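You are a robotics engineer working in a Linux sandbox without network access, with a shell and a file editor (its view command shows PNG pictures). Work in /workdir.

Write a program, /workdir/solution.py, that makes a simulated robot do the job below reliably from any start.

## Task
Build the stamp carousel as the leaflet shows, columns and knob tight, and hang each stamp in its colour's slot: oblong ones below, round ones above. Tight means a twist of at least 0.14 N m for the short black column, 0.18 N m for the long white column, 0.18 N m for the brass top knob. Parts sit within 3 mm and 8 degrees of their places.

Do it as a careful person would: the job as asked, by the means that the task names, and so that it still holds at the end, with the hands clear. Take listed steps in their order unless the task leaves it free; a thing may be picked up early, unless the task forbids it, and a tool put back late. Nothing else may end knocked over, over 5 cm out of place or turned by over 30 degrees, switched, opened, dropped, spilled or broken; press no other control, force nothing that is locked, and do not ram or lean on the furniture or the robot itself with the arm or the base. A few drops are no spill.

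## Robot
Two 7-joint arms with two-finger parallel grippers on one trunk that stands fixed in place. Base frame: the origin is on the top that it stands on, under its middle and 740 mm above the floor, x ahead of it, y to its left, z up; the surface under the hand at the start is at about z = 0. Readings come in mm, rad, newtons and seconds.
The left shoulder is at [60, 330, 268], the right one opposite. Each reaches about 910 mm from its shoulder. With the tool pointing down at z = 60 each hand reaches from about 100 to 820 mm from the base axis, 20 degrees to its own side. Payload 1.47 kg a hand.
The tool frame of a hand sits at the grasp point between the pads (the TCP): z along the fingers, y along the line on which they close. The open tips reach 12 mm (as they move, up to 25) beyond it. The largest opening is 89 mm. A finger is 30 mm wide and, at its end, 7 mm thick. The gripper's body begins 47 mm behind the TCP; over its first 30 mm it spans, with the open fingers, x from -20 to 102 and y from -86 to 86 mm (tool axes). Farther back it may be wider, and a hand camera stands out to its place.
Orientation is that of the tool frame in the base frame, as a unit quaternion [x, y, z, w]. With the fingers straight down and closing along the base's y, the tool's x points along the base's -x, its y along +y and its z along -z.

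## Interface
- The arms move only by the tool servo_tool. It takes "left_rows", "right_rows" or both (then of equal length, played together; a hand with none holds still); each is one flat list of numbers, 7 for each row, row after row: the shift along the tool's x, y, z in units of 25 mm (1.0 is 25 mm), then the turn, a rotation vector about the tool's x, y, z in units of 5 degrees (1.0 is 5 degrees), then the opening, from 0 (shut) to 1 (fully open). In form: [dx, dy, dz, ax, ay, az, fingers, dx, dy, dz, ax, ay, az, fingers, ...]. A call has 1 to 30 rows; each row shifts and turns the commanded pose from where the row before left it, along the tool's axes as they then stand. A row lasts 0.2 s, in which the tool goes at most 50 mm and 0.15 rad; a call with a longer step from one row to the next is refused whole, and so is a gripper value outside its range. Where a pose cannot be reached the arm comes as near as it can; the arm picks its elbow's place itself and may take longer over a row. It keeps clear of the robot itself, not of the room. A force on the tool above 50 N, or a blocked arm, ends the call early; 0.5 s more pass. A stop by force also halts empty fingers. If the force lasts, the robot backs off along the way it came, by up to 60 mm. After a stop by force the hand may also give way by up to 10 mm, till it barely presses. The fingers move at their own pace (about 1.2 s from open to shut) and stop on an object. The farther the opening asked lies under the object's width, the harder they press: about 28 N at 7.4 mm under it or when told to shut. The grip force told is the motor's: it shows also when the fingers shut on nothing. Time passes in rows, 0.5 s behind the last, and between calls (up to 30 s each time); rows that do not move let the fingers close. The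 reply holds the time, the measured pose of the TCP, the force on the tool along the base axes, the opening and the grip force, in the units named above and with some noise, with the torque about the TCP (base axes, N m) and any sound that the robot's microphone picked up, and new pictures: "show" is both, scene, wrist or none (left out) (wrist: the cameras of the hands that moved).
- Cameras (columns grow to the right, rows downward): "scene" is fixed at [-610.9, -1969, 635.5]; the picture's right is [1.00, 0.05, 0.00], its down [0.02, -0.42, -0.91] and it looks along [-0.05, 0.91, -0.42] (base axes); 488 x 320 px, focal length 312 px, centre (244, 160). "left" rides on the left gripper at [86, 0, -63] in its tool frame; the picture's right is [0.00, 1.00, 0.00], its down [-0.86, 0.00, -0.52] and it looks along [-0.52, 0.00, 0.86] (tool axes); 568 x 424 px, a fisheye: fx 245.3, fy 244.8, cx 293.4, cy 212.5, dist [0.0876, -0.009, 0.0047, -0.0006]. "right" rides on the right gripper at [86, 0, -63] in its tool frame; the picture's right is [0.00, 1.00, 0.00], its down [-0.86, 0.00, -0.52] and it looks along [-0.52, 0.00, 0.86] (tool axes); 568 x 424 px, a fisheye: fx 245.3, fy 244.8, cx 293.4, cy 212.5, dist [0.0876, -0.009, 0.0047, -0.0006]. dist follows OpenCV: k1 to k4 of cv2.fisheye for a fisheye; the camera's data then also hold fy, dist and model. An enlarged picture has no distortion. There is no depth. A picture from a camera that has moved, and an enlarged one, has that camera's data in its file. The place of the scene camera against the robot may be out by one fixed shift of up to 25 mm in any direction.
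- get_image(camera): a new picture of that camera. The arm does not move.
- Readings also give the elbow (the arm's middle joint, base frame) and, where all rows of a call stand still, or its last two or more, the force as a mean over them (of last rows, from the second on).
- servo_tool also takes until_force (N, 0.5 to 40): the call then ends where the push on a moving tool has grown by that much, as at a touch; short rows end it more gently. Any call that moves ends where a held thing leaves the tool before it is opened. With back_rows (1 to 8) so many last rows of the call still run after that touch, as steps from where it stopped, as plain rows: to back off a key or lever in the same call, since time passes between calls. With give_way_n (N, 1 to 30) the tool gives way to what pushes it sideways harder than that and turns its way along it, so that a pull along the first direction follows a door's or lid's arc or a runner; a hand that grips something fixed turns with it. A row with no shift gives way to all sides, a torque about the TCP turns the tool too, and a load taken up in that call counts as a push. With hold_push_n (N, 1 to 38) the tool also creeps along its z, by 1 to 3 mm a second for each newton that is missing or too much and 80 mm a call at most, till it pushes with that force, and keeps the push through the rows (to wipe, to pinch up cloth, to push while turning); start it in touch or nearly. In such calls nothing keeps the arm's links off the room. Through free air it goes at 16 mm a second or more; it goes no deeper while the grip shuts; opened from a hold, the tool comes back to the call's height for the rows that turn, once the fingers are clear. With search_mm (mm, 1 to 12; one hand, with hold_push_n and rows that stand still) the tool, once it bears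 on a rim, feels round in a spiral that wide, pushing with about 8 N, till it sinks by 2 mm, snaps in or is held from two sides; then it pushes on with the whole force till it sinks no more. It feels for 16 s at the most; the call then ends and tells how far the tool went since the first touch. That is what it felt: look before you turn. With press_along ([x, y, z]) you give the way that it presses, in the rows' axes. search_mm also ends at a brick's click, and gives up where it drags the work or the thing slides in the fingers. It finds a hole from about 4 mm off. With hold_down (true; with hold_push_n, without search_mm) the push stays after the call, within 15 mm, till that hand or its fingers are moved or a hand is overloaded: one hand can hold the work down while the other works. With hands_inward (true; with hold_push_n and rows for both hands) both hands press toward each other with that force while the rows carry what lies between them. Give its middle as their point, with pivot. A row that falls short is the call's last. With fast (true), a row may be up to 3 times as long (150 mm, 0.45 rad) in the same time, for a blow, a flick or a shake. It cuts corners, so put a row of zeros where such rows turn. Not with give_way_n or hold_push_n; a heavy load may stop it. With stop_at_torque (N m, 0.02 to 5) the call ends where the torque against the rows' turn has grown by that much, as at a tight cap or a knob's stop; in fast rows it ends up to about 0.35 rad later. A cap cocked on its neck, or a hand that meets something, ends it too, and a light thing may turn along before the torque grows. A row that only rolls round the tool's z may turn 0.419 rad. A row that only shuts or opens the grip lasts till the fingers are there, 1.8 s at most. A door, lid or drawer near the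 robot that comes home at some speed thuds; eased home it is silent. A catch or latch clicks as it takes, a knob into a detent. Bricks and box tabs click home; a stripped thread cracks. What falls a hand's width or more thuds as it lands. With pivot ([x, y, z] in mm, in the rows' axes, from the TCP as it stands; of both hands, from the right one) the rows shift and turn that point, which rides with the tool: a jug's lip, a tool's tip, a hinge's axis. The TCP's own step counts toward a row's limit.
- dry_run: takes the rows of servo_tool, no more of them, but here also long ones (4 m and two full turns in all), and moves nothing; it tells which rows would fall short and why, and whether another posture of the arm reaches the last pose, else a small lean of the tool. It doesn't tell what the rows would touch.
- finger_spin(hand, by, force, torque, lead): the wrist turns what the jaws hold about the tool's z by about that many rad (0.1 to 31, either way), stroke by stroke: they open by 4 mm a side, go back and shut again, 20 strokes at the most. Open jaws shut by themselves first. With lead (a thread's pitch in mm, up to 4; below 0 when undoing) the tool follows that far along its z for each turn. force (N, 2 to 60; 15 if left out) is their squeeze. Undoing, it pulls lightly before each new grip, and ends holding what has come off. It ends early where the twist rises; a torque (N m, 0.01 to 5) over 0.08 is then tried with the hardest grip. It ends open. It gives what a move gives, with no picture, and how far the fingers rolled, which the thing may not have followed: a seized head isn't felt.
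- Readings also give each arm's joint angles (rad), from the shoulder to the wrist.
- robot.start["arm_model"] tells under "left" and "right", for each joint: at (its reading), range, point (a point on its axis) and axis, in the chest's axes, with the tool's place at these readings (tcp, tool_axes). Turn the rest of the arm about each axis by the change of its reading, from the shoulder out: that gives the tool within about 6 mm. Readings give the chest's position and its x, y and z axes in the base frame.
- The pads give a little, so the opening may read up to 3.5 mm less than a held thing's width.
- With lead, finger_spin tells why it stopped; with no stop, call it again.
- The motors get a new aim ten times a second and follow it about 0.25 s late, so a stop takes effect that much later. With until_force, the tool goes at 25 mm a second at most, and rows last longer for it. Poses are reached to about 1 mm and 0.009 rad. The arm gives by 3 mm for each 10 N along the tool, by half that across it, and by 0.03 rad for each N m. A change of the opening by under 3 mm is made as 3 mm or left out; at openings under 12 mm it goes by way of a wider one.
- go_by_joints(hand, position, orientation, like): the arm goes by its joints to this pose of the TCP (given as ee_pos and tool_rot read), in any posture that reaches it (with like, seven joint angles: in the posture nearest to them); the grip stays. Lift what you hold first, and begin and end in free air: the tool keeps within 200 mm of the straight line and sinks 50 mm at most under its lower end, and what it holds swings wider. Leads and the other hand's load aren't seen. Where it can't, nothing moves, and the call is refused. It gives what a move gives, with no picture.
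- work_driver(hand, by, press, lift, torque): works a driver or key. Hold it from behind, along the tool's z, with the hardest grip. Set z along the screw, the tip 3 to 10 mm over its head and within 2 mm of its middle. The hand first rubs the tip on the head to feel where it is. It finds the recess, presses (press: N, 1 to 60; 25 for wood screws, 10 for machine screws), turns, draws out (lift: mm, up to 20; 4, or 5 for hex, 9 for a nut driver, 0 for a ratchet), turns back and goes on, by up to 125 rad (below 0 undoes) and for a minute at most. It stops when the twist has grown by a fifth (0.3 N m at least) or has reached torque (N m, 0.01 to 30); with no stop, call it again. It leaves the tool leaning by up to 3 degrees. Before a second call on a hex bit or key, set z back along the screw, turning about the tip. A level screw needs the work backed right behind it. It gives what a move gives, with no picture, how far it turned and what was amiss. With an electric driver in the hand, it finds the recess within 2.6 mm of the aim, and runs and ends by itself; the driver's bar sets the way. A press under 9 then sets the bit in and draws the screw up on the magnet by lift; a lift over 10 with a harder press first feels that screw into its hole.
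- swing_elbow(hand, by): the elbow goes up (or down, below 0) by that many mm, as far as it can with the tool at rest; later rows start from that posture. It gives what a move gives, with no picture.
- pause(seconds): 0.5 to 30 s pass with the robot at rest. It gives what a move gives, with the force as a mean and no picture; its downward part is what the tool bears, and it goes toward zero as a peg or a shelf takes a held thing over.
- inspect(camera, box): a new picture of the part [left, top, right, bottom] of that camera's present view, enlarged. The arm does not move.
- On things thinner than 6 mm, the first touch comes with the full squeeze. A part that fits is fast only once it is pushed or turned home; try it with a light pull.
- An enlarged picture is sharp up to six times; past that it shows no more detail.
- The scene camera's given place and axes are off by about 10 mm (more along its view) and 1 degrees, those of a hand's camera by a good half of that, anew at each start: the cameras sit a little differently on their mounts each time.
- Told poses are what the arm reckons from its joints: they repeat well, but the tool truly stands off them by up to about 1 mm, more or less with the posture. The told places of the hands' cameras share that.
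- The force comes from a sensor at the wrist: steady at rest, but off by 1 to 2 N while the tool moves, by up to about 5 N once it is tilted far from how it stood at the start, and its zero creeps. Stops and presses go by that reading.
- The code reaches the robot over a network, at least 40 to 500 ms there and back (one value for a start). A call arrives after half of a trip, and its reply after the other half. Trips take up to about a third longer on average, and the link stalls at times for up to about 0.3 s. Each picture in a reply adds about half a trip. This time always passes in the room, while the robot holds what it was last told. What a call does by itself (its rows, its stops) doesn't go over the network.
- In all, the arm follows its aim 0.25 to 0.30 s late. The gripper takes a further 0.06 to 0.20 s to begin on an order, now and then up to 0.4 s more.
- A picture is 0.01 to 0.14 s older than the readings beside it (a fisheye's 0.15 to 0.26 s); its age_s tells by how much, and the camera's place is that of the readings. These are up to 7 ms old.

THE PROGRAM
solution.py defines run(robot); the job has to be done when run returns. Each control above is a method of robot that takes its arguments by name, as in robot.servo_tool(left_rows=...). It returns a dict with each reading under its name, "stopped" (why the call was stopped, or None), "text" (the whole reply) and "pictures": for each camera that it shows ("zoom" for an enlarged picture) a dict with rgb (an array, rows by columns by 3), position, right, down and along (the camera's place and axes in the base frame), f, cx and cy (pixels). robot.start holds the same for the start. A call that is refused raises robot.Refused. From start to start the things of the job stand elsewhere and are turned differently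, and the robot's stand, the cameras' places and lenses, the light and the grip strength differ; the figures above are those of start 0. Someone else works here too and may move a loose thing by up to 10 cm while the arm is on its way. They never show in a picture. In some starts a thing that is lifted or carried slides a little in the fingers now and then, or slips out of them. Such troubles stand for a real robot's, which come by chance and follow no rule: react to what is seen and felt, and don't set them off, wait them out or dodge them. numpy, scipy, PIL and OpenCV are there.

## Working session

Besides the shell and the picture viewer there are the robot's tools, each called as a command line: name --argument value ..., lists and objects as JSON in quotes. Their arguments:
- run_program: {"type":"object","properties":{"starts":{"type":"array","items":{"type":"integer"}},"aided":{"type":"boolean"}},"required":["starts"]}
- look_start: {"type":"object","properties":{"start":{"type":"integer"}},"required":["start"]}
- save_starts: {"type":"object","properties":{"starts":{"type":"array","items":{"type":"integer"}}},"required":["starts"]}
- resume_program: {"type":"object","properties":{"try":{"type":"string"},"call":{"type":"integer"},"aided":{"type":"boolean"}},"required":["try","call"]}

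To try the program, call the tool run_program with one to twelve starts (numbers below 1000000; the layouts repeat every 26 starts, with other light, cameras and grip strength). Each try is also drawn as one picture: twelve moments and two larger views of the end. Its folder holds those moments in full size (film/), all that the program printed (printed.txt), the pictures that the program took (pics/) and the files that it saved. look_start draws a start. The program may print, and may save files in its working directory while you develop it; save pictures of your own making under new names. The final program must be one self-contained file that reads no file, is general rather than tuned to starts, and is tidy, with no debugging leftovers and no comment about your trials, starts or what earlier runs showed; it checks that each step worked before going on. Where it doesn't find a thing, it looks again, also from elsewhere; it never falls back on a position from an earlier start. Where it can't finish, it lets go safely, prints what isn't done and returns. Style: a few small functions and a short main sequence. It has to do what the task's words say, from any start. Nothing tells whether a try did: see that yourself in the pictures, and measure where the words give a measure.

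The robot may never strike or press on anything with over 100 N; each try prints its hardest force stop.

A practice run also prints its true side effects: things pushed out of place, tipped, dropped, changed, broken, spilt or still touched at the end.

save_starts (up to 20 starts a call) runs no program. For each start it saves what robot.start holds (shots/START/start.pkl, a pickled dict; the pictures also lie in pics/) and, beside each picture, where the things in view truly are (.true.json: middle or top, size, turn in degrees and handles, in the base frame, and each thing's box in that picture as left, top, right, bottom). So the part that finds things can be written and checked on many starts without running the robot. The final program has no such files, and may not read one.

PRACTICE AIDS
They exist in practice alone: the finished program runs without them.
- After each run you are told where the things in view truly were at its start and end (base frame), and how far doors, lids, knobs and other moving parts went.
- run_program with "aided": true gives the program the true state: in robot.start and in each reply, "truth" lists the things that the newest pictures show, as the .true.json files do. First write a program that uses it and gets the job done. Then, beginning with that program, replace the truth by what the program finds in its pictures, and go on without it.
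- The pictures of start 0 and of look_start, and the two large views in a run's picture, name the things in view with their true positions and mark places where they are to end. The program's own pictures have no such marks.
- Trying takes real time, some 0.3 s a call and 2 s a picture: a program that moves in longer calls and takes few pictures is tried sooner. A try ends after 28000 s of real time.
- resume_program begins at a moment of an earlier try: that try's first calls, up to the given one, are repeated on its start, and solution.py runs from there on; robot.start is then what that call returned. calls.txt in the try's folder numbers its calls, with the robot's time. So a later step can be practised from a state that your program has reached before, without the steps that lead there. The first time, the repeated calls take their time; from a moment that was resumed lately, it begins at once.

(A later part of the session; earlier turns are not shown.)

```bash
cd /workdir; ls; wc -l src/*; cat src/00_head* src/10_geometry* src/15_things*
```

```text
ba.py
body.py
bx.py
bx.sh
cam.py
devlog.py
e1.py
e2.py
ed.py
exp_base.py
kin.py
lg.sh
lib.py
lib0.py
lib1.py
m2.py
meas.py
mk.sh
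mock.py
montage.py
p1.py
pics
room0.py
runs
shots
show.py
solution.py
src
start0
t1.py
t10.py
t11.py
t12.py
t13.py
t14.py
t15.py
t16.py
t17.py
t18.py
t19.py
t2.py
t20.py
t21.py
t22.py
t23.py
t24.py
t25.py
t26.py
t3.py
t3b.py
t4.py
t5.py
t6.py
t7.py
t8.py
t9.py
t_kin.py
topview.py
v
vis0.py
   12 src/00_head.py
  144 src/10_geometry.py
  137 src/15_things.py
   88 src/20_arm.py
  229 src/25_vision.py
  225 src/30_hand.py
   79 src/40_cell.py
  308 src/50_find.py
  207 src/60_plan.py
  191 src/70_steps.py
   71 src/80_main.py
 1691 total
from contextlib import suppress
from functools import lru_cache
from itertools import islice, product

import cv2
import numpy as np
from scipy.optimize import least_squares
from scipy.sparse.csgraph import dijkstra
from scipy.spatial.distance import cdist
from scipy.spatial.transform import Rotation


# ---------------------------------------------------------------- geometry

X, Y, Z = np.eye(3)
RANDOM = np.random.default_rng(0)


class Trouble(Exception):
    """A step did not work out and has to be planned anew."""


class NoWay(Trouble):
    """An arm cannot get to a posture."""


def turn(axis, angle):
    x, y, z = axis
    k = np.array([[0, -z, y], [z, 0, -x], [-y, x, 0]])
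    return np.eye(3) + np.sin(angle) * k + (1 - np.cos(angle)) * k @ k


def rotvec(matrix):
    return Rotation.from_matrix(matrix).as_rotvec()


def from_rotvec(vector):
    return Rotation.from_rotvec(vector).as_matrix()


def unit(v):
    return v / (np.linalg.norm(v, axis=-1, keepdims=True) + 1e-12)


def heading(angle):
    return np.array([np.cos(angle), np.sin(angle), 0.0])


def circle(count):
    return np.array([heading(2 * np.pi * k / count) for k in range(count)])


def bearing(v):
    return np.arctan2(v[1], v[0])


def wrap(angle, period=2 * np.pi):
    return (angle + period / 2) % period - period / 2


def frame(z, x):
    """Axes with the given z, and an x as near as can be to the given one."""
    y = unit(np.cross(z, x))
    return np.stack([np.cross(y, unit(z)), y, unit(z)], 1)


def down(yaw):
    """Tool axes with the fingers straight down and the camera toward yaw."""
    return frame(-Z, heading(yaw))


class Pose:
    def __init__(self, p=(0, 0, 0), R=np.eye(3)):
        self.p, self.R = np.array(p, float), R

    def __matmul__(self, other):
        if isinstance(other, Pose):
            return Pose(self.p + self.R @ other.p, self.R @ other.R)
        return np.asarray(other) @ self.R.T + self.p

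    def __add__(self, shift):
        return Pose(self.p + shift, self.R)

    def __sub__(self, shift):
        return Pose(self.p - shift, self.R)

    def inverse(self):
        return Pose(-self.R.T @ self.p, self.R.T)

    def nudged(self, shift, spin=(0, 0, 0)):
        """Shifted along and turned about its own axes."""
        return self @ Pose(shift, from_rotvec(spin))

    @property
    def yaw(self):
        return bearing(self.R[:, 0])

    @property
    def axis(self):
        return self.R[:, 2]


def upright(position, yaw=0.0):
    return Pose(position, turn(Z, yaw))


def apart(a, b):
    """The distance between two points as seen from above."""
    return np.hypot(*(a - b)[:2])


def alike(a, b):
    return np.linalg.norm(a.p - b.p) < 30 and np.linalg.norm(rotvec(a.R.T @ b.R)) < 0.6


class Solids:
    """Boxes and cylinders, each given as (pose, half sizes); a cylinder has two: radius and half length."""

    def __init__(self, items):
        self.p = np.array([pose.p for pose, _ in items])[:, None]
        self.R = np.array([pose.R for pose, _ in items])
        self.half = np.array([[h[0], h[-2] if len(h) == 3 else 1e6, h[-1]] for _, h in items])[:, None]
        self.round = np.array([len(h) == 2 for _, h in items])[:, None]

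    def gap(self, balls):
        """The distance of each ball (x, y, z, radius) from the nearest solid."""
        local = np.abs((balls[:, :3] - self.p) @ self.R)
        local[..., 0] = np.where(self.round, np.hypot(local[..., 0], local[..., 1]), local[..., 0])
        out = local - self.half
        distance = np.linalg.norm(np.maximum(out, 0), axis=2) + np.minimum(out.max(2), 0)
        return distance.min(0) - balls[:, 3]

    def hide(self, points, eye):
        """For each solid and point, whether the solid stands between the point and the eye."""
        start, way = (eye - self.p) @ self.R, (points - eye) @ self.R + 1e-9
        middle, spread = -start / way, self.half / np.abs(way)
        first, last = (middle - spread).max(2), (middle + spread).min(2)
        square = (way[..., :2] ** 2).sum(2)
        middle = -(start[..., :2] * way[..., :2]).sum(2) / square
        spread = middle ** 2 + (self.half[..., 0] ** 2 - (start[..., :2] ** 2).sum(2)) / square
        spread = np.where(self.round, np.sqrt(np.maximum(spread, 0)), np.inf)
        return np.minimum(np.minimum(last, middle + spread), 0.997) > np.maximum(np.maximum(first, middle - spread), 0)


def ball_gap(a, b):
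    return (cdist(a[:, :3], b[:, :3]) - a[:, 3:] - b[:, 3]).min()


def ball_row(a, b, radius, count):
    return np.c_[np.linspace(a, b, count), np.full(count, radius)]


def placed(pose, balls):
    return np.c_[pose @ balls[:, :3], balls[:, 3]]


# ---------------------------------------------------------------- the things of the job

LOWER_COLOURS = 'red', 'orange', 'yellow', 'green', 'teal', 'blue', 'purple', 'black'
UPPER_COLOURS = 'red', 'white', 'green', 'yellow', 'blue', 'black'
LYING = frame(X, Z)


class Part:
    """A convex piece of a thing, in the thing's frame."""

    def __init__(self, colour, corners, is_round=True):
        self.colour, self.corners = colour, corners
        low, high = corners.min(0), corners.max(0)
        self.middle, half = (low + high) / 2, (high - low) / 2
        self.half = half[::2] if is_round else half
        spread = corners[np.linspace(0, len(corners) - 1, 19).astype(int)] - self.middle
        self.probes = self.middle + np.vstack([0.75 * spread, 0.35 * spread[::4]])


def turned(colour, *profile, at=0):
    """A part of round section, from its (radius, height) pairs."""
    ring = circle(48 if profile[0][0] > 40 else 24)
    return Part(colour, at + np.vstack([radius * ring + height * Z for radius, height in profile]))


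class Kind:
    """A thing's shape, standing on its origin with z up, and how it is gripped."""

    def __init__(self, parts, main, tips, width, marks=(), notches=(), labels=(), sides=(), rests=(Pose(),), turns=1):
        self.parts, self.main = parts, parts[main]
        self.marks, self.notches, self.labels = list(marks), list(notches), list(labels)
        self.telling = {0, main, -1} | {k for k, part in enumerate(parts) if part.colour == 'steel'}
        self.tips, self.width = tips, width  # from above: the fingertips' height and what they close on
        self.sides = sides  # the heights at which it can be taken from the side
        self.rests, self.turns = rests, turns  # how it may lie on the table, the usual way first
        self.height = max(part.corners[:, 2].max() for part in parts)
        self.radius = max(np.hypot(*part.corners[:, :2].T).max() for part in parts)
        self.is_plate = self.radius > 50
        self.balls = np.vstack([covering(part) for part in parts])


def covering(part):
    """Balls that fill out a part, for keeping it clear of things while it is carried."""
    half = part.half
    if len(half) == 3:
        return np.array([[x, y, part.middle[2], half[2]] for x in (-4, 4) for y in np.linspace(-14, 14, 4)])
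    if half[0] > 40:
        return np.array([[*(r * heading(a) + part.middle), 4] for r in (half[0] - 4, 0.6 * half[0])
                         for a in np.linspace(0, 2 * np.pi, 32, endpoint=False)])
    radius = min(half)
    if half[0] > 1.2 * radius:
        return np.array([[*((half[0] - radius) * heading(a) + part.middle), radius] for a in np.arange(6) * np.pi / 3])
    end = (half[1] - radius) * Z
    return ball_row(part.middle - end, part.middle + end, radius, int(end[2] / radius * 1.5) + 2)


def column_kind(colour, length):
    parts = [turned(colour, (12.7, 0), (12.7, length)), turned('steel', (3.6, length), (3.6, length + 24))]
    return Kind(parts, 0, length - 24, 26, sides=[at for at in (14, 21, 6, 0, 30, 37) if at < length - 40],
                rests=[Pose(12.6 * Z, LYING), Pose()])


def disc_kind(radius, colours):
    slots = {colour: 2 * np.pi * k / len(colours) for k, colour in enumerate(colours)}
    dots = [turned(colour, (7.2, 3.1), (7.2, 3.2), at=(radius - 37) * heading(a)) for colour, a in slots.items()]
    notch = np.array([(radius - x, y, 3.1) for x in (3, 22) for y in (-6.2, 6.2)])
    kind = Kind([turned('grey', (radius, 0), (radius, 3)), turned('grey', (15.8, 3), (15.8, 15))], 0, 5.5, 31,
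                marks=dots, notches=[Part('not grey', notch @ turn(Z, a).T) for a in slots.values()], turns=48)
    kind.slots, kind.hook = slots, radius - 18  # where a stamp hangs
    return kind


def cuboid(colour, *spans):
    return Part(colour, np.array(list(product(*spans)), float), is_round=False)


def stamp_kind(colour, oblong):
    """The label of an oblong stamp faces its x."""
    labels = [cuboid('paper', (9.6, 9.9), (-21, 21), (2, 15.4))] if oblong else []
    if oblong:
        block = cuboid('wood', (-9.5, 9.5), (-20.7, 20.7), (2.3, 15.8))
        lying = [Pose(10 * Z, LYING), Pose(21 * Z, turn(Y, 0.2) @ frame(X, Y))]
    else:
        block, lying = turned('wood', (13.5, 0), (13.5, 15)), [Pose(13.5 * Z, turn(Y, 0.05) @ LYING)]
    head = turned(colour, (5, 40), (8.5, 42), (10.3, 45), (11, 50), (11, 56), (10, 60), (7.5, 63.3), (3.5, 65))
    return Kind([block, turned(colour, (4.3, 15), (4.3, 40)), head], 2, 44, 22, labels=labels, sides=(10, 4, 16),
                rests=[Pose(), *lying], turns=24 if oblong else 1)


BASE = Kind([turned('black', (75, 0), (75, 9)), turned('black', (16, 12), (16, 24)),
             turned('steel', (4, 24), (4, 33))], 0, 0, 0)
KNOB = Kind([turned('yellow', (12, 0), (12, 10)), turned('yellow', (12, 10), (15.6, 11.3), (15.6, 25), (11.2, 29.8))], 1, 11, 32,
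            sides=(-6,), rests=[Pose(), Pose(16 * Z, LYING)])


class Thing:
    def __init__(self, name, kind, support=None, seat=Pose(), twist=0.0, keyed=False):
        self.name, self.kind = name, kind
        self.support, self.seat = support, seat  # what it belongs on, and its pose in that thing's frame
        self.twist, self.keyed = twist, keyed  # the twist that it must hold, and whether it must face a given way
        self.hangs = seat.p[2] < 0
        self.pose, self.last_seen = None, None  # the pose is None while it is lost or held
        self.seated, self.tight = support is None, not twist
        self.label = 0.0  # how sure it is that an oblong stamp's label is where its pose says

    @property
    def place(self):
        return self.support.pose @ self.seat

    @property
    def mounted(self):
        """Whether it is on the carousel, well seated or not."""
        return self.pose.p[2] > 22.5

    def rests_on(self, other):
        return self is other or bool(self.support and self.support.rests_on(other))

    def solids(self, pose=None, parts=None):
        return [((pose or self.pose) @ Pose(part.middle), part.half) for part in parts or self.kind.parts]


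def stamps_for(disc, oblong):
    return [Thing(f'{colour} {"oblong" if oblong else "round"} stamp', stamp_kind(colour, oblong), disc,
                  upright(disc.kind.hook * heading(angle) - 40 * Z, angle), keyed=oblong)
            for colour, angle in disc.kind.slots.items()]


def job_list(base):
    """The things to be fitted, in the leaflet's order."""
    short = Thing('short black column', column_kind('black', 62), base, Pose(24 * Z), twist=0.14)
    large = Thing('large disc', disc_kind(91.5, LOWER_COLOURS), base, upright(86 * Z, np.radians(-88)), keyed=True)
    long = Thing('long white column', column_kind('white', 74), large, Pose(16 * Z), twist=0.18)
    small = Thing('small disc', disc_kind(66.5, UPPER_COLOURS), large, Pose(90 * Z), keyed=True)
    knob = Thing('brass knob', KNOB, small, Pose(16 * Z), twist=0.18)
    return [short, large, long, *stamps_for(large, True), small, knob, *stamps_for(small, False)]
```

```bash
cd /workdir; cat src/20_arm* src/30_hand*
```

```text
# ---------------------------------------------------------------- the arms

FULL_OPENING = 88.8
JOINT_MARGIN = 0.04


def fingertip(opening):
    """How far the fingertips reach beyond the TCP."""
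    return np.sqrt(55 ** 2 - (opening / 2 - 9.5) ** 2) - 30


@lru_cache(None)
def hand_balls(opening):
    """Balls that cover the gripper and its camera, in the tool frame."""
    tip, half, balls = fingertip(opening), opening / 2, []
    for side in (1, -1):
        balls += [(x, side * (half + 3.5), tip - 4, 4) for x in (-11, -4, 4, 11)]
        balls += [(x, side * (half + 6.5), tip - z, 7) for x in (-8, 0, 8) for z in (15, 26, 37)]
        balls += [(0, side * (half + 7), tip - 48, 14), (0, side * (half + 25), tip - 60, 13),
                  (0, side * (41 + 0.38 * opening), -40 - 0.26 * opening, 13),
                  (0, side * 32, -69, 23), (0, side * 17, -102, 38), (82, side * 9, -68, 22)]
    return np.array(balls + [(0, 0, -69, 23), (0, 0, -135, 42), (55, 0, -105, 28), (84, 0, -92, 26)], float)


class Kinematics:
    def __init__(self, model, chest):
        self.at, self.limits = np.array(model['at']), np.array(model['range'])
        self.points, self.axes = np.array(model['point']) + chest, unit(np.array(model['axis']))
        self.tool = Pose(np.array(model['tcp']) + chest, np.array(model['tool_axes']).T)
        self.shoulder = self.points[0]

    def chain(self, q):
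        """The tool's pose, and a point on and the direction of each joint's axis."""
        R, shift, points, axes = np.eye(3), np.zeros(3), [], []
        for point, axis, angle in zip(self.points, self.axes, q - self.at):
            points.append(R @ point + shift)
            axes.append(R @ axis)
            R = R @ turn(axis, angle)
            shift = points[-1] - R @ point
        return Pose(shift, R) @ self.tool, np.array(points), np.array(axes)

    def allows(self, q):
        return (q > self.limits[:, 0] + JOINT_MARGIN).all() and (q < self.limits[:, 1] - JOINT_MARGIN).all()

    def solve(self, pose, seed):
        """Joint angles near the seed, with its third joint kept, that reach the pose; None if there are none."""
        q, free = np.array(seed, float), [0, 1, 3, 4, 5, 6]
        for _ in range(25):
            tool, points, axes = self.chain(q)
            error = np.r_[(pose.p - tool.p) / 300, rotvec(pose.R @ tool.R.T)]
            if np.abs(error).max() < 1e-3:
                q = wrap(q - self.limits.mean(1)) + self.limits.mean(1)
                return q if self.allows(q) else None
            jacobian = np.c_[np.cross(axes, tool.p - points) / 300, axes].T[:, free]
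            step = np.linalg.solve(jacobian.T @ jacobian + 1e-4 * np.eye(6), jacobian.T @ error)
            q[free] += step * min(1, 0.7 / np.abs(step).max())
        return None

    def postures(self, pose):
        """Postures that reach the pose, the one with the elbow straight above first."""
        wrist = pose @ [0, 0, -240] - self.shoulder
        reach, sense = np.hypot(*wrist[:2]), self.axes[0, 2]
        for swivel in (0, 0.5, -0.5, 1.0, -1.0) if 125 < reach and np.linalg.norm(wrist) < 740 else ():
            q = np.array([sense * bearing(wrist) - swivel, (reach - 480) / 380, swivel, 2.2, 0, 0.9, 0])
            q[6] = -sense * bearing(self.chain(q)[0].R.T @ pose.R[:, 0])
            q = self.solve(pose, q)
            if q is not None:
                yield q

    def folded(self, facing, roll=0, lean=0.75):
        """The posture with the hand drawn in and up toward that bearing, fingers down."""
        return np.array([self.axes[0, 2] * facing, -lean, 0, 2.3, 0, 0.84 + lean, roll])

    def body(self, q):
        """The tool's pose, balls round the arm's near part and balls round its far part."""
        tool, points, axes = self.chain(q)
        shoulder, elbow, wrist = points[1], points[3], points[4]
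        along = axes[4] * np.sign(axes[4] @ (wrist - elbow))
        near = [ball_row(shoulder * [1, 1, 0] + 30 * Z, shoulder, 55, 6),
                ball_row(shoulder - 45 * axes[1], shoulder + 45 * axes[1], 56, 2),
                ball_row(0.7 * shoulder + 0.3 * points[2], points[2], 58, 4)]
        far = [ball_row(elbow - 45 * axes[3], elbow + 45 * axes[3], 56, 2),
               ball_row(wrist - 300 * along, wrist - 60 * along, 52, 5),
               ball_row(wrist - 40 * axes[5], wrist + 40 * axes[5], 48, 2),
               ball_row(tool @ [0, 0, -250], tool @ [0, 0, -175], 46, 3)]
        return tool, np.vstack(near), np.vstack(far)


# ---------------------------------------------------------------- the hands

SWEEP = np.array([600, 600, 350, 450, 250, 300, 110])  # mm that a hand may travel for a radian of each joint
STILL = np.zeros(3), np.zeros(3)


def shortest_path(costs, free):
    """The cheapest chain of nodes from node 0 to node 1 whose legs are all free, or None."""
    while True:
        path, before = [1], dijkstra(costs, indices=0, return_predecessors=True)[1]
        if before[1] < 0:
            return None
        while path[0]:
            path.insert(0, before[path[0]])
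        blocked = next((leg for leg in zip(path, path[1:]) if not free(*leg)), None)
        if blocked is None:
            return path
        costs[blocked] = np.inf


class Hand:
    """One arm with its gripper and camera."""

    def __init__(self, cell, name):
        self.cell, self.name = cell, name
        self.arm = Kinematics(cell.reply['arm_model'][name], np.array(cell.reply['chest position']))
        self.side = np.sign(self.arm.shoulder[1])
        self.bias = np.zeros(3)  # by which this arm's readings differ from the first one's
        self.mount = np.zeros(6)  # by how much the camera sits shifted and turned
        self.table_colour = np.float32([150, 140, 115])
        self.aim, self.opening = self.pose, self.width
        self.load, self.hold = None, None  # the thing held, and its pose in the tool frame
        self.rest = None  # the posture in which it waits
        self.barred = []  # postures that it has failed to get to

    def read(self, what):
        return np.array(self.cell.reply[f'{self.name}_{what}'], float)

    @property
    def pose(self):
        return Pose(self.read('ee_pos') - self.bias, Rotation.from_quat(self.read('tool_rot')).as_matrix())

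    @property
    def q(self):
        return self.read('joint angles')

    @property
    def width(self):
        return float(self.read('grip_width'))

    @property
    def other(self):
        return next(hand for hand in self.cell.hands if hand is not self)

    def end_balls(self):
        balls = hand_balls(round(self.width))
        return np.vstack([balls, placed(self.hold, self.load.kind.balls)]) if self.load else balls

    def balls(self):
        tool, near, far = self.arm.body(self.q)
        return np.vstack([near, far, placed(tool, self.end_balls())])

    def berth(self, q=None, end=None):
        """The balls that the other arm has to keep out of; the robot asks for room round the links."""
        tool, near, far = self.arm.body(self.q if q is None else q)
        end = placed(tool, self.end_balls() if end is None else end)
        return np.vstack([near + [0, 0, 0, 35], far + [0, 0, 0, 20], end])

    def screens(self):
        """The parts of the robot that may stand in this hand's pictures, as solids."""
        tool, half, tip = self.pose, self.width / 2, fingertip(self.width)
        fingers = [(tool.nudged([0, side * (half + out), tip - back]), size) for side in (1, -1)
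                   for out, back, size in [(4, 5, (16, 4, 6)), (7.5, 30, (16, 7.5, 21)), (14, 62, (18, 28, 14))]]
        balls = np.vstack([self.arm.body(self.q)[1], self.other.balls()])
        return fingers + [(Pose(ball[:3]), (ball[3], ball[3])) for ball in balls if 12 < ball[3] > ball[2] - tool.p[2] - 60]

    def look(self):
        self.cell.call('pause', seconds=0.5)
        return View(self, self.cell.call('get_image', camera=self.name)['pictures'][self.name])

    def gap(self, q, solids, end, rival):
        """The room that a posture leaves to the solids, the arm itself and the balls round the other arm."""
        tool, near, far = self.arm.body(q)
        end = placed(tool, end)
        every = np.vstack([near[8:], far, end])
        return min(solids.gap(every).min(), ball_gap(every, rival), ball_gap(np.vstack([far[-5:], end]), near) - 16)

    def reach(self, poses, solids, end, margin, rival=None):
        """A posture at the first pose from which the others can be gone through with that margin, or None."""
        if any(solids.gap(placed(pose, end)).min() < margin for pose in poses[::-1]):
            return None
        rival = self.other.berth(self.other.rest) if rival is None else rival
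        failed = [q for q in self.barred if alike(self.arm.chain(q)[0], poses[0])]
        for first in self.arm.postures(poses[0]) if len(failed) < 2 else ():
            if any(np.abs(first - q).max() < 0.3 for q in failed):
                continue
            q = first
            for pose in poses:
                before, q = q, self.arm.solve(pose, q)
                if q is None or np.abs(q - before).max() > 2 or self.gap(q, solids, end, rival) < margin:
                    break
            else:
                return first
        return None

    def route(self, goal):
        """Postures that lead to the goal by straight moves of the joints."""
        solids, end, rival, start = self.cell.solids(), self.end_balls(), self.other.berth(), self.q
        slack = [min(18, self.gap(q, solids, end, rival) - 1.5) for q in (start, goal)]
        nodes = []
        for share in (0, 0.5, 1):
            q = start + share * (goal - start)
            nodes += [q + lift * np.array([0, -1, 0, 0, 0, np.cos(q[4]), 0]) for lift in (0.15, 0.4)]
            tool = self.arm.chain(q)[0]
            facing = bearing(tool.p - self.arm.shoulder)
            nodes += [self.arm.solve(tool + lift * Z, q) for lift in (60, 160)]
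            nodes += [self.arm.folded(facing, roll, lean) for roll in {start[6], goal[6], q[6]} for lean in (0.75, 1.2)]

        def usable(q):
            return (q is not None and self.arm.allows(q) and self.arm.chain(q)[0].p[2] > 120
                    and self.gap(q, solids, end, rival) > 18)

        nodes = [start, goal, *filter(usable, nodes)]

        @lru_cache(None)
        def free(i, j):
            count = int(np.abs(nodes[j] - nodes[i]) @ SWEEP / 25) + 3
            way, steps = np.linspace(nodes[i], nodes[j], count), np.arange(count)
            tips = np.array([self.arm.chain(q)[0].p for q in way])
            if tips[:, 2].min() < min(tips[0, 2], tips[-1, 2]) - 35:
                return False
            rise = (steps - count / 6).clip(0)
            need = np.minimum((18 if i else slack[0]) + rise, (slack[1] if j == 1 else 18) + rise[::-1]).clip(None, 18)
            return all(self.gap(way[k], solids, end, rival) >= need[k] for k in sorted(steps[1:-1], key=lambda k: k % 5))

        for _ in range(5):
            costs = cdist(nodes, nodes, 'chebyshev') + 0.8
            path = shortest_path(costs, free)
            if path:
                return [nodes[k] for k in path[1:]]
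            tries = [nodes[k] + RANDOM.normal(0, [0.3, 0.3, 0.3, 0.3, 0.2, 0.3, 0.8]) for k in (0, 1, -1) * 15]
            nodes += [q for q in tries if usable(q)][:12]
        raise NoWay(f'there is no free way for the {self.name} arm')

    def swing(self, q, pose=None, splits=3):
        """Goes straight to a posture, in halves if need be."""
        start, pose = self.q, pose or self.arm.chain(q)[0]
        strays = np.linalg.norm(self.arm.chain((start + q) / 2)[0].p - (self.pose.p + pose.p) / 2) > 120
        reply = None if strays else self.cell.call(
            'go_by_joints', hand=self.name, position=(pose.p + self.bias).tolist(), like=q.tolist(),
            orientation=Rotation.from_matrix(pose.R).as_quat().tolist())
        if reply:
            self.aim = self.pose if reply['stopped'] else pose
            self.feel()
            if reply['stopped']:
                raise Trouble(reply['stopped'])
        elif splits:
            self.swing((start + q) / 2, None, splits - 1)
            self.swing(q, pose, splits - 1)
        else:
            raise NoWay(f'the {self.name} arm finds no way')

    def travel(self, goal, pose=None):
        """Goes to a posture, and to the pose meant by it, round everything that is known."""
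        try:
            for q in self.route(goal)[:-1]:
                self.swing(q)
            self.swing(goal, pose)
        except NoWay:
            self.barred.append(goal)
            raise

    def park(self):
        if np.abs(self.q - self.rest).max() > 0.3:
            self.travel(self.rest)

    def rows(self, rows, **options):
        """Plays rows of (shift in mm, turn in rad) along the tool's axes; tells whether they were cut short."""
        flat = [float(v) for shift, spin in rows
                for v in (*np.divide(shift, 25), *np.degrees(spin) / 5, min(1, self.opening / FULL_OPENING))]
        reply = self.cell.call('servo_tool', **{self.name + '_rows': flat}, **options)
        for shift, spin in rows:
            self.aim = self.aim.nudged(shift, spin)
        short = not reply or bool(reply['stopped']) or 'out of reach' in reply['text']
        if short or options.keys() - {'until_force'}:
            self.aim = self.pose
        self.feel()
        return short

    def slide(self, target, speed=150, **options):
        """Moves the tool on a straight line; tells whether it was stopped on the way."""
        start = self.aim
        shift, spin = target.p - start.p, rotvec(start.R.T @ target.R)
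        count = int(max(np.linalg.norm(shift) / (0.2 * speed), np.linalg.norm(spin) / 0.1)) + 1
        rows = [((start.R @ from_rotvec(spin * k / count)).T @ shift / count, spin / count) for k in range(count)]
        return any(self.rows(rows[k:k + 30], **options) for k in range(0, count, 30))

    def withdraw(self, distance):
        self.slide(self.aim.nudged([0, 0, -distance]))

    def grip(self, opening):
        self.opening = opening
        self.rows([STILL])

    def feel(self):
        """Notices when the load has slipped out of the fingers."""
        if self.load and self.width < 14:
            thing, self.load = self.load, None
            thing.last_seen = self.pose @ self.hold
            raise Trouble(f'the {thing.name} slipped out of the fingers')

    def close_on(self, thing, pose, width):
        """Shuts the fingers on a thing, which they centre between them."""
        self.grip(0)
        if not width - 5 < self.width < width + 3:
            raise Trouble(f'the fingers did not close well on the {thing.name}')
        hold = self.pose.inverse() @ pose
        self.load, self.hold = thing, hold - Y * (hold @ [0, 0, thing.kind.tips])[1]
        thing.pose, thing.last_seen = None, pose

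    def give_up_load(self):
        thing, self.load = self.load, None
        thing.pose = thing.last_seen = self.pose @ self.hold
```

```bash
cd /workdir; cat src/70_steps* src/80_main*
```

```text
# ---------------------------------------------------------------- the steps of the job

PITCH = 1.25


def take(cell, pick):
    """Takes hold of a thing and, unless it is on its thread, lifts it clear."""
    hand, thing, mounted = pick.hand, pick.thing, pick.thing.mounted
    hand.other.park()
    hand.grip(pick.opening)
    hand.travel(pick.posture, pick.tool(1))
    view = hand.look()
    check_target(cell, view, thing, 8)
    review(cell, view)
    hand.slide(pick.tool(1))
    if hand.slide(pick.tool(), until_force=3):
        raise Trouble(f'the fingers touched something on their way to the {thing.name}')
    check_target(cell, hand.look(), thing, 4)
    if apart(pick.tool().p, hand.pose.p) > 1.2:
        hand.slide(hand.aim + (pick.tool().p - hand.pose.p) * [1, 1, 0])
    hand.close_on(thing, thing.pose, pick.width)
    if mounted and thing.twist:
        tighten(cell, hand)
        return check_seat(cell, hand, thing)
    tool = hand.aim
    for shift in way_in(thing)[::-1] if mounted else [CARRY * Z]:
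        hand.slide(tool + shift, speed=40 if mounted else 120)


def hand_over(cell, giver, offer, first, second):
    """Passes a thing that was picked up lying to the other hand, which takes it along its axis."""
    taker, thing = giver.other, giver.load
    taker.park()
    giver.travel(first, offer)
    check_hold(cell, giver.look(), giver)
    pose = giver.pose @ giver.hold
    tool = taking_tool(thing, pose)
    taker.grip(thing.kind.width + 20)
    taker.travel(second, tool.nudged([0, 0, -75]))
    if taker.slide(tool, until_force=4):
        raise Trouble(f'the fingers touched something on their way to the {thing.name}')
    giver.feel()
    taker.close_on(thing, pose, thing.kind.width)
    giver.load = None
    giver.grip(giver.width + 22)
    giver.withdraw(60)
    giver.park()


def set_down(cell, hand):
    thing = hand.load
    hand.other.park()
    posture, tool = plan_set_down(cell, hand)
    hand.travel(posture, tool + CARRY * Z)
    view, rest = hand.look(), tool @ hand.hold
    check_hold(cell, view, hand)
    review(cell, view)
    tool = rest @ hand.hold.inverse()
    hand.slide(tool + CARRY * Z)
    if hand.slide(tool + 8 * Z, until_force=3):
        raise Trouble(f'something is in the way of the {thing.name}')
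    hand.slide(tool - 4 * Z, speed=10, until_force=3)
    hand.give_up_load()
    thing.pose = rest
    hand.grip(hand.width + 14)
    hand.withdraw(CARRY)


def seat(cell, hand, posture, above):
    """Brings the load to its place on the carousel and fits it there."""
    thing = hand.load
    hand.other.park()
    hand.travel(posture, above)
    view = hand.look()
    check_hold(cell, view, hand)
    if thing.hangs or thing.twist:
        check_carousel(cell, [view], thing.support)
    if plan_seat(cell, hand, thing, hand.hold):
        tool = seating_tool(thing, hand.hold, above.yaw)
        hand.slide(tool + way_in(thing)[0])
        (hang if thing.hangs else screw_on if thing.twist else slip_on)(cell, hand, tool)
        check_seat(cell, hand, thing)


def misfit(cell, hand):
    cell.shaken = True
    return Trouble(f'the {hand.load.name} does not go into its place')


def feel_for_stud(hand):
    hand.rows([STILL] * 3, hold_push_n=10, search_mm=5, press_along=(hand.pose.R.T @ -Z).tolist())


def slip_on(cell, hand, tool):
    """Lowers a disc over the stud of its column, which has a thin tip and then a shoulder."""
    touched = hand.slide(tool - 5 * Z, speed=15, until_force=2.5)
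    for _ in range(3):
        if hand.pose.p[2] > tool.p[2] + 4:
            feel_for_stud(hand)
    if not touched or hand.pose.p[2] > tool.p[2] + 10:
        hand.slide(hand.aim + 40 * Z, speed=40)
        raise misfit(cell, hand)
    hand.give_up_load()
    hand.grip(hand.width + 14)


def screw_on(cell, hand, tool):
    """Lowers a part onto its stud and gives it a first turn; a light pull tells whether the thread has taken."""
    hand.slide(tool + 14 * Z, until_force=3)
    for retry in (False, True, True):
        if not hand.slide(hand.aim - 15 * Z, speed=8, until_force=3):
            break
        if retry:
            feel_for_stud(hand)
        hand.slide(hand.aim.nudged([0, 0, 0.2], 0.6 * Z))
        if hand.slide(hand.aim + 3 * Z, speed=5, until_force=3):
            return tighten(cell, hand)
    raise misfit(cell, hand)


def tighten(cell, hand):
    """Spins the part home, and then tries it with the full grip for the twist that it holds."""
    thing = hand.load
    hand.give_up_load()
    for _ in range(5):
        reply = cell.call('finger_spin', hand=hand.name, by=31, force=15, torque=thing.twist + 0.08, lead=PITCH)
        hand.aim, hand.opening = hand.pose, hand.width
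        if reply and reply['stopped'] and twist_held(hand, 0.3) > thing.twist + 0.03:
            thing.tight = True
            return
    raise Trouble(f'the {thing.name} does not get tight')


def twist_held(hand, enough):
    """Turns the part on by small steps till it resists enough; returns the greatest twist felt."""
    opening, idle, twists = hand.opening, hand.read('ft_torque')[2], [0]
    sense = 1 if hand.q[6] < 2.5 else 0
    hand.slide(hand.aim.nudged([0, 0, 0], [0, 0, 0.5 * (sense - 1)]))
    hand.grip(0)
    while max(twists) < enough and len(twists) < 7:
        hand.rows([(np.zeros(3), 0.05 * Z), STILL, STILL])
        twists.append(hand.read('ft_torque')[2] - idle)
    hand.grip(opening)
    return max(twists)


def hang(cell, hand, tool):
    """Slides a stamp's neck in to the end of its slot, and lowers its head onto the disc."""
    (out, side, _), (above, mouth, inside) = hand.load.place.R.T, way_in(hand.load)
    for aside in np.outer([0, 2.5, -2.5], side):
        if hand.slide(tool + aside + mouth, until_force=3):
            raise misfit(cell, hand)
        if not hand.slide(tool + aside + inside + 5 * out, speed=12, until_force=4):
            hand.slide(tool + aside + inside - 4 * out, speed=6, until_force=2.5)
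        if (hand.pose.p - tool.p) @ out < 6:
            break
        hand.slide(tool + aside + mouth, speed=40)
    else:
        hand.slide(tool + above)
        raise misfit(cell, hand)
    rest = hand.pose - inside + 0.7 * out
    if not hand.slide(rest + 4 * Z, until_force=6):
        hand.slide(rest - 2 * Z, speed=8, until_force=2.5)
    hand.give_up_load()
    hand.grip(31)


def check_seat(cell, hand, thing):
    """Looks at a thing that was just let go at its place, and draws the hand back."""
    view = hand.look()
    hand.withdraw(thing.kind.height - thing.kind.tips + 30)
    if thing.hangs or thing.twist:
        check_carousel(cell, [view], thing.support)
    if not find_on_carousel(cell, [view], thing):
        lose(thing)
    if not thing.seated:
        raise Trouble(f'the {thing.name} does not sit right')


def check_all(cell):
    """Looks the finished carousel over from all sides for stamps that are no longer in their slots."""
    hand = cell.nearest_hands(cell.base.pose.p)[-1]
    hand.other.park()
    views = tour(cell, hand, round_about(hand, cell.base.pose.p, [280] * 4))
    for disc in {thing.support for thing in cell.things if thing.hangs}:
        check_carousel(cell, views, disc)
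    for thing in cell.things:
        if thing.hangs and missing(cell, views, thing):
            lose(thing)


# ---------------------------------------------------------------- the job

def advance(cell, thing):
    """Takes the next step toward having that thing seated."""
    hand = cell.carrier()
    if cell.shaken:
        find_carousel(cell)
    elif not hand and not thing.pose:
        locate(cell, thing)
    elif not hand:
        take(cell, choose_pick(cell, thing))
    elif hand.load is thing and (plan := plan_seat(cell, hand, thing, hand.hold)):
        seat(cell, hand, *plan)
    elif hand.load is thing and (plan := plan_handover(cell, hand)):
        hand_over(cell, hand, *plan)
    else:
        set_down(cell, hand)


def back_off(cell):
    """Draws the hands back from whatever went wrong, the empty one first."""
    for hand in sorted(cell.hands, key=lambda hand: bool(hand.load)):
        if hand.rest is not None and hand.pose.p[2] < 340:
            if not hand.load and hand.opening == 0:
                hand.grip(hand.width + 14)
            hand.withdraw(40)


def attempt(cell, step, *arguments):
    """Runs a step; tells whether it went without trouble."""
    try:
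        step(cell, *arguments)
        return True
    except Trouble as trouble:
        print(f'Trying again: {trouble}.')
        return step is not back_off and attempt(cell, back_off) and False


def see_to(cell, thing):
    """Works on a thing till it is seated or too much has gone wrong; tells whether it is seated."""
    steps = troubles = 0
    while not thing.seated and steps < 30 and troubles < 10:
        steps, troubles = steps + 1, troubles + (not attempt(cell, advance, thing))
    return thing.seated


def build(cell):
    """Seats the things in their order, till all are there at a last look or one cannot be seated."""
    for _ in range(3):
        if not all(see_to(cell, thing) for thing in cell.things):
            return
        if cell.shaken:
            attempt(cell, find_carousel)
        if attempt(cell, check_all) and all(thing.seated for thing in cell.things):
            return


def leave(cell):
    if cell.carrier():
        set_down(cell, cell.carrier())
    for hand in cell.hands:
        hand.park()


def run(robot):
    cell = Cell(robot)
    if any(attempt(cell, survey) for _ in range(3)):
        build(cell)
        any(attempt(cell, leave) for _ in range(3))
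    left = [thing.name for thing in cell.things if not thing.seated]
    print('Not done: ' + ', '.join(left) if left else 'The carousel is built and all stamps hang in their slots.')
```

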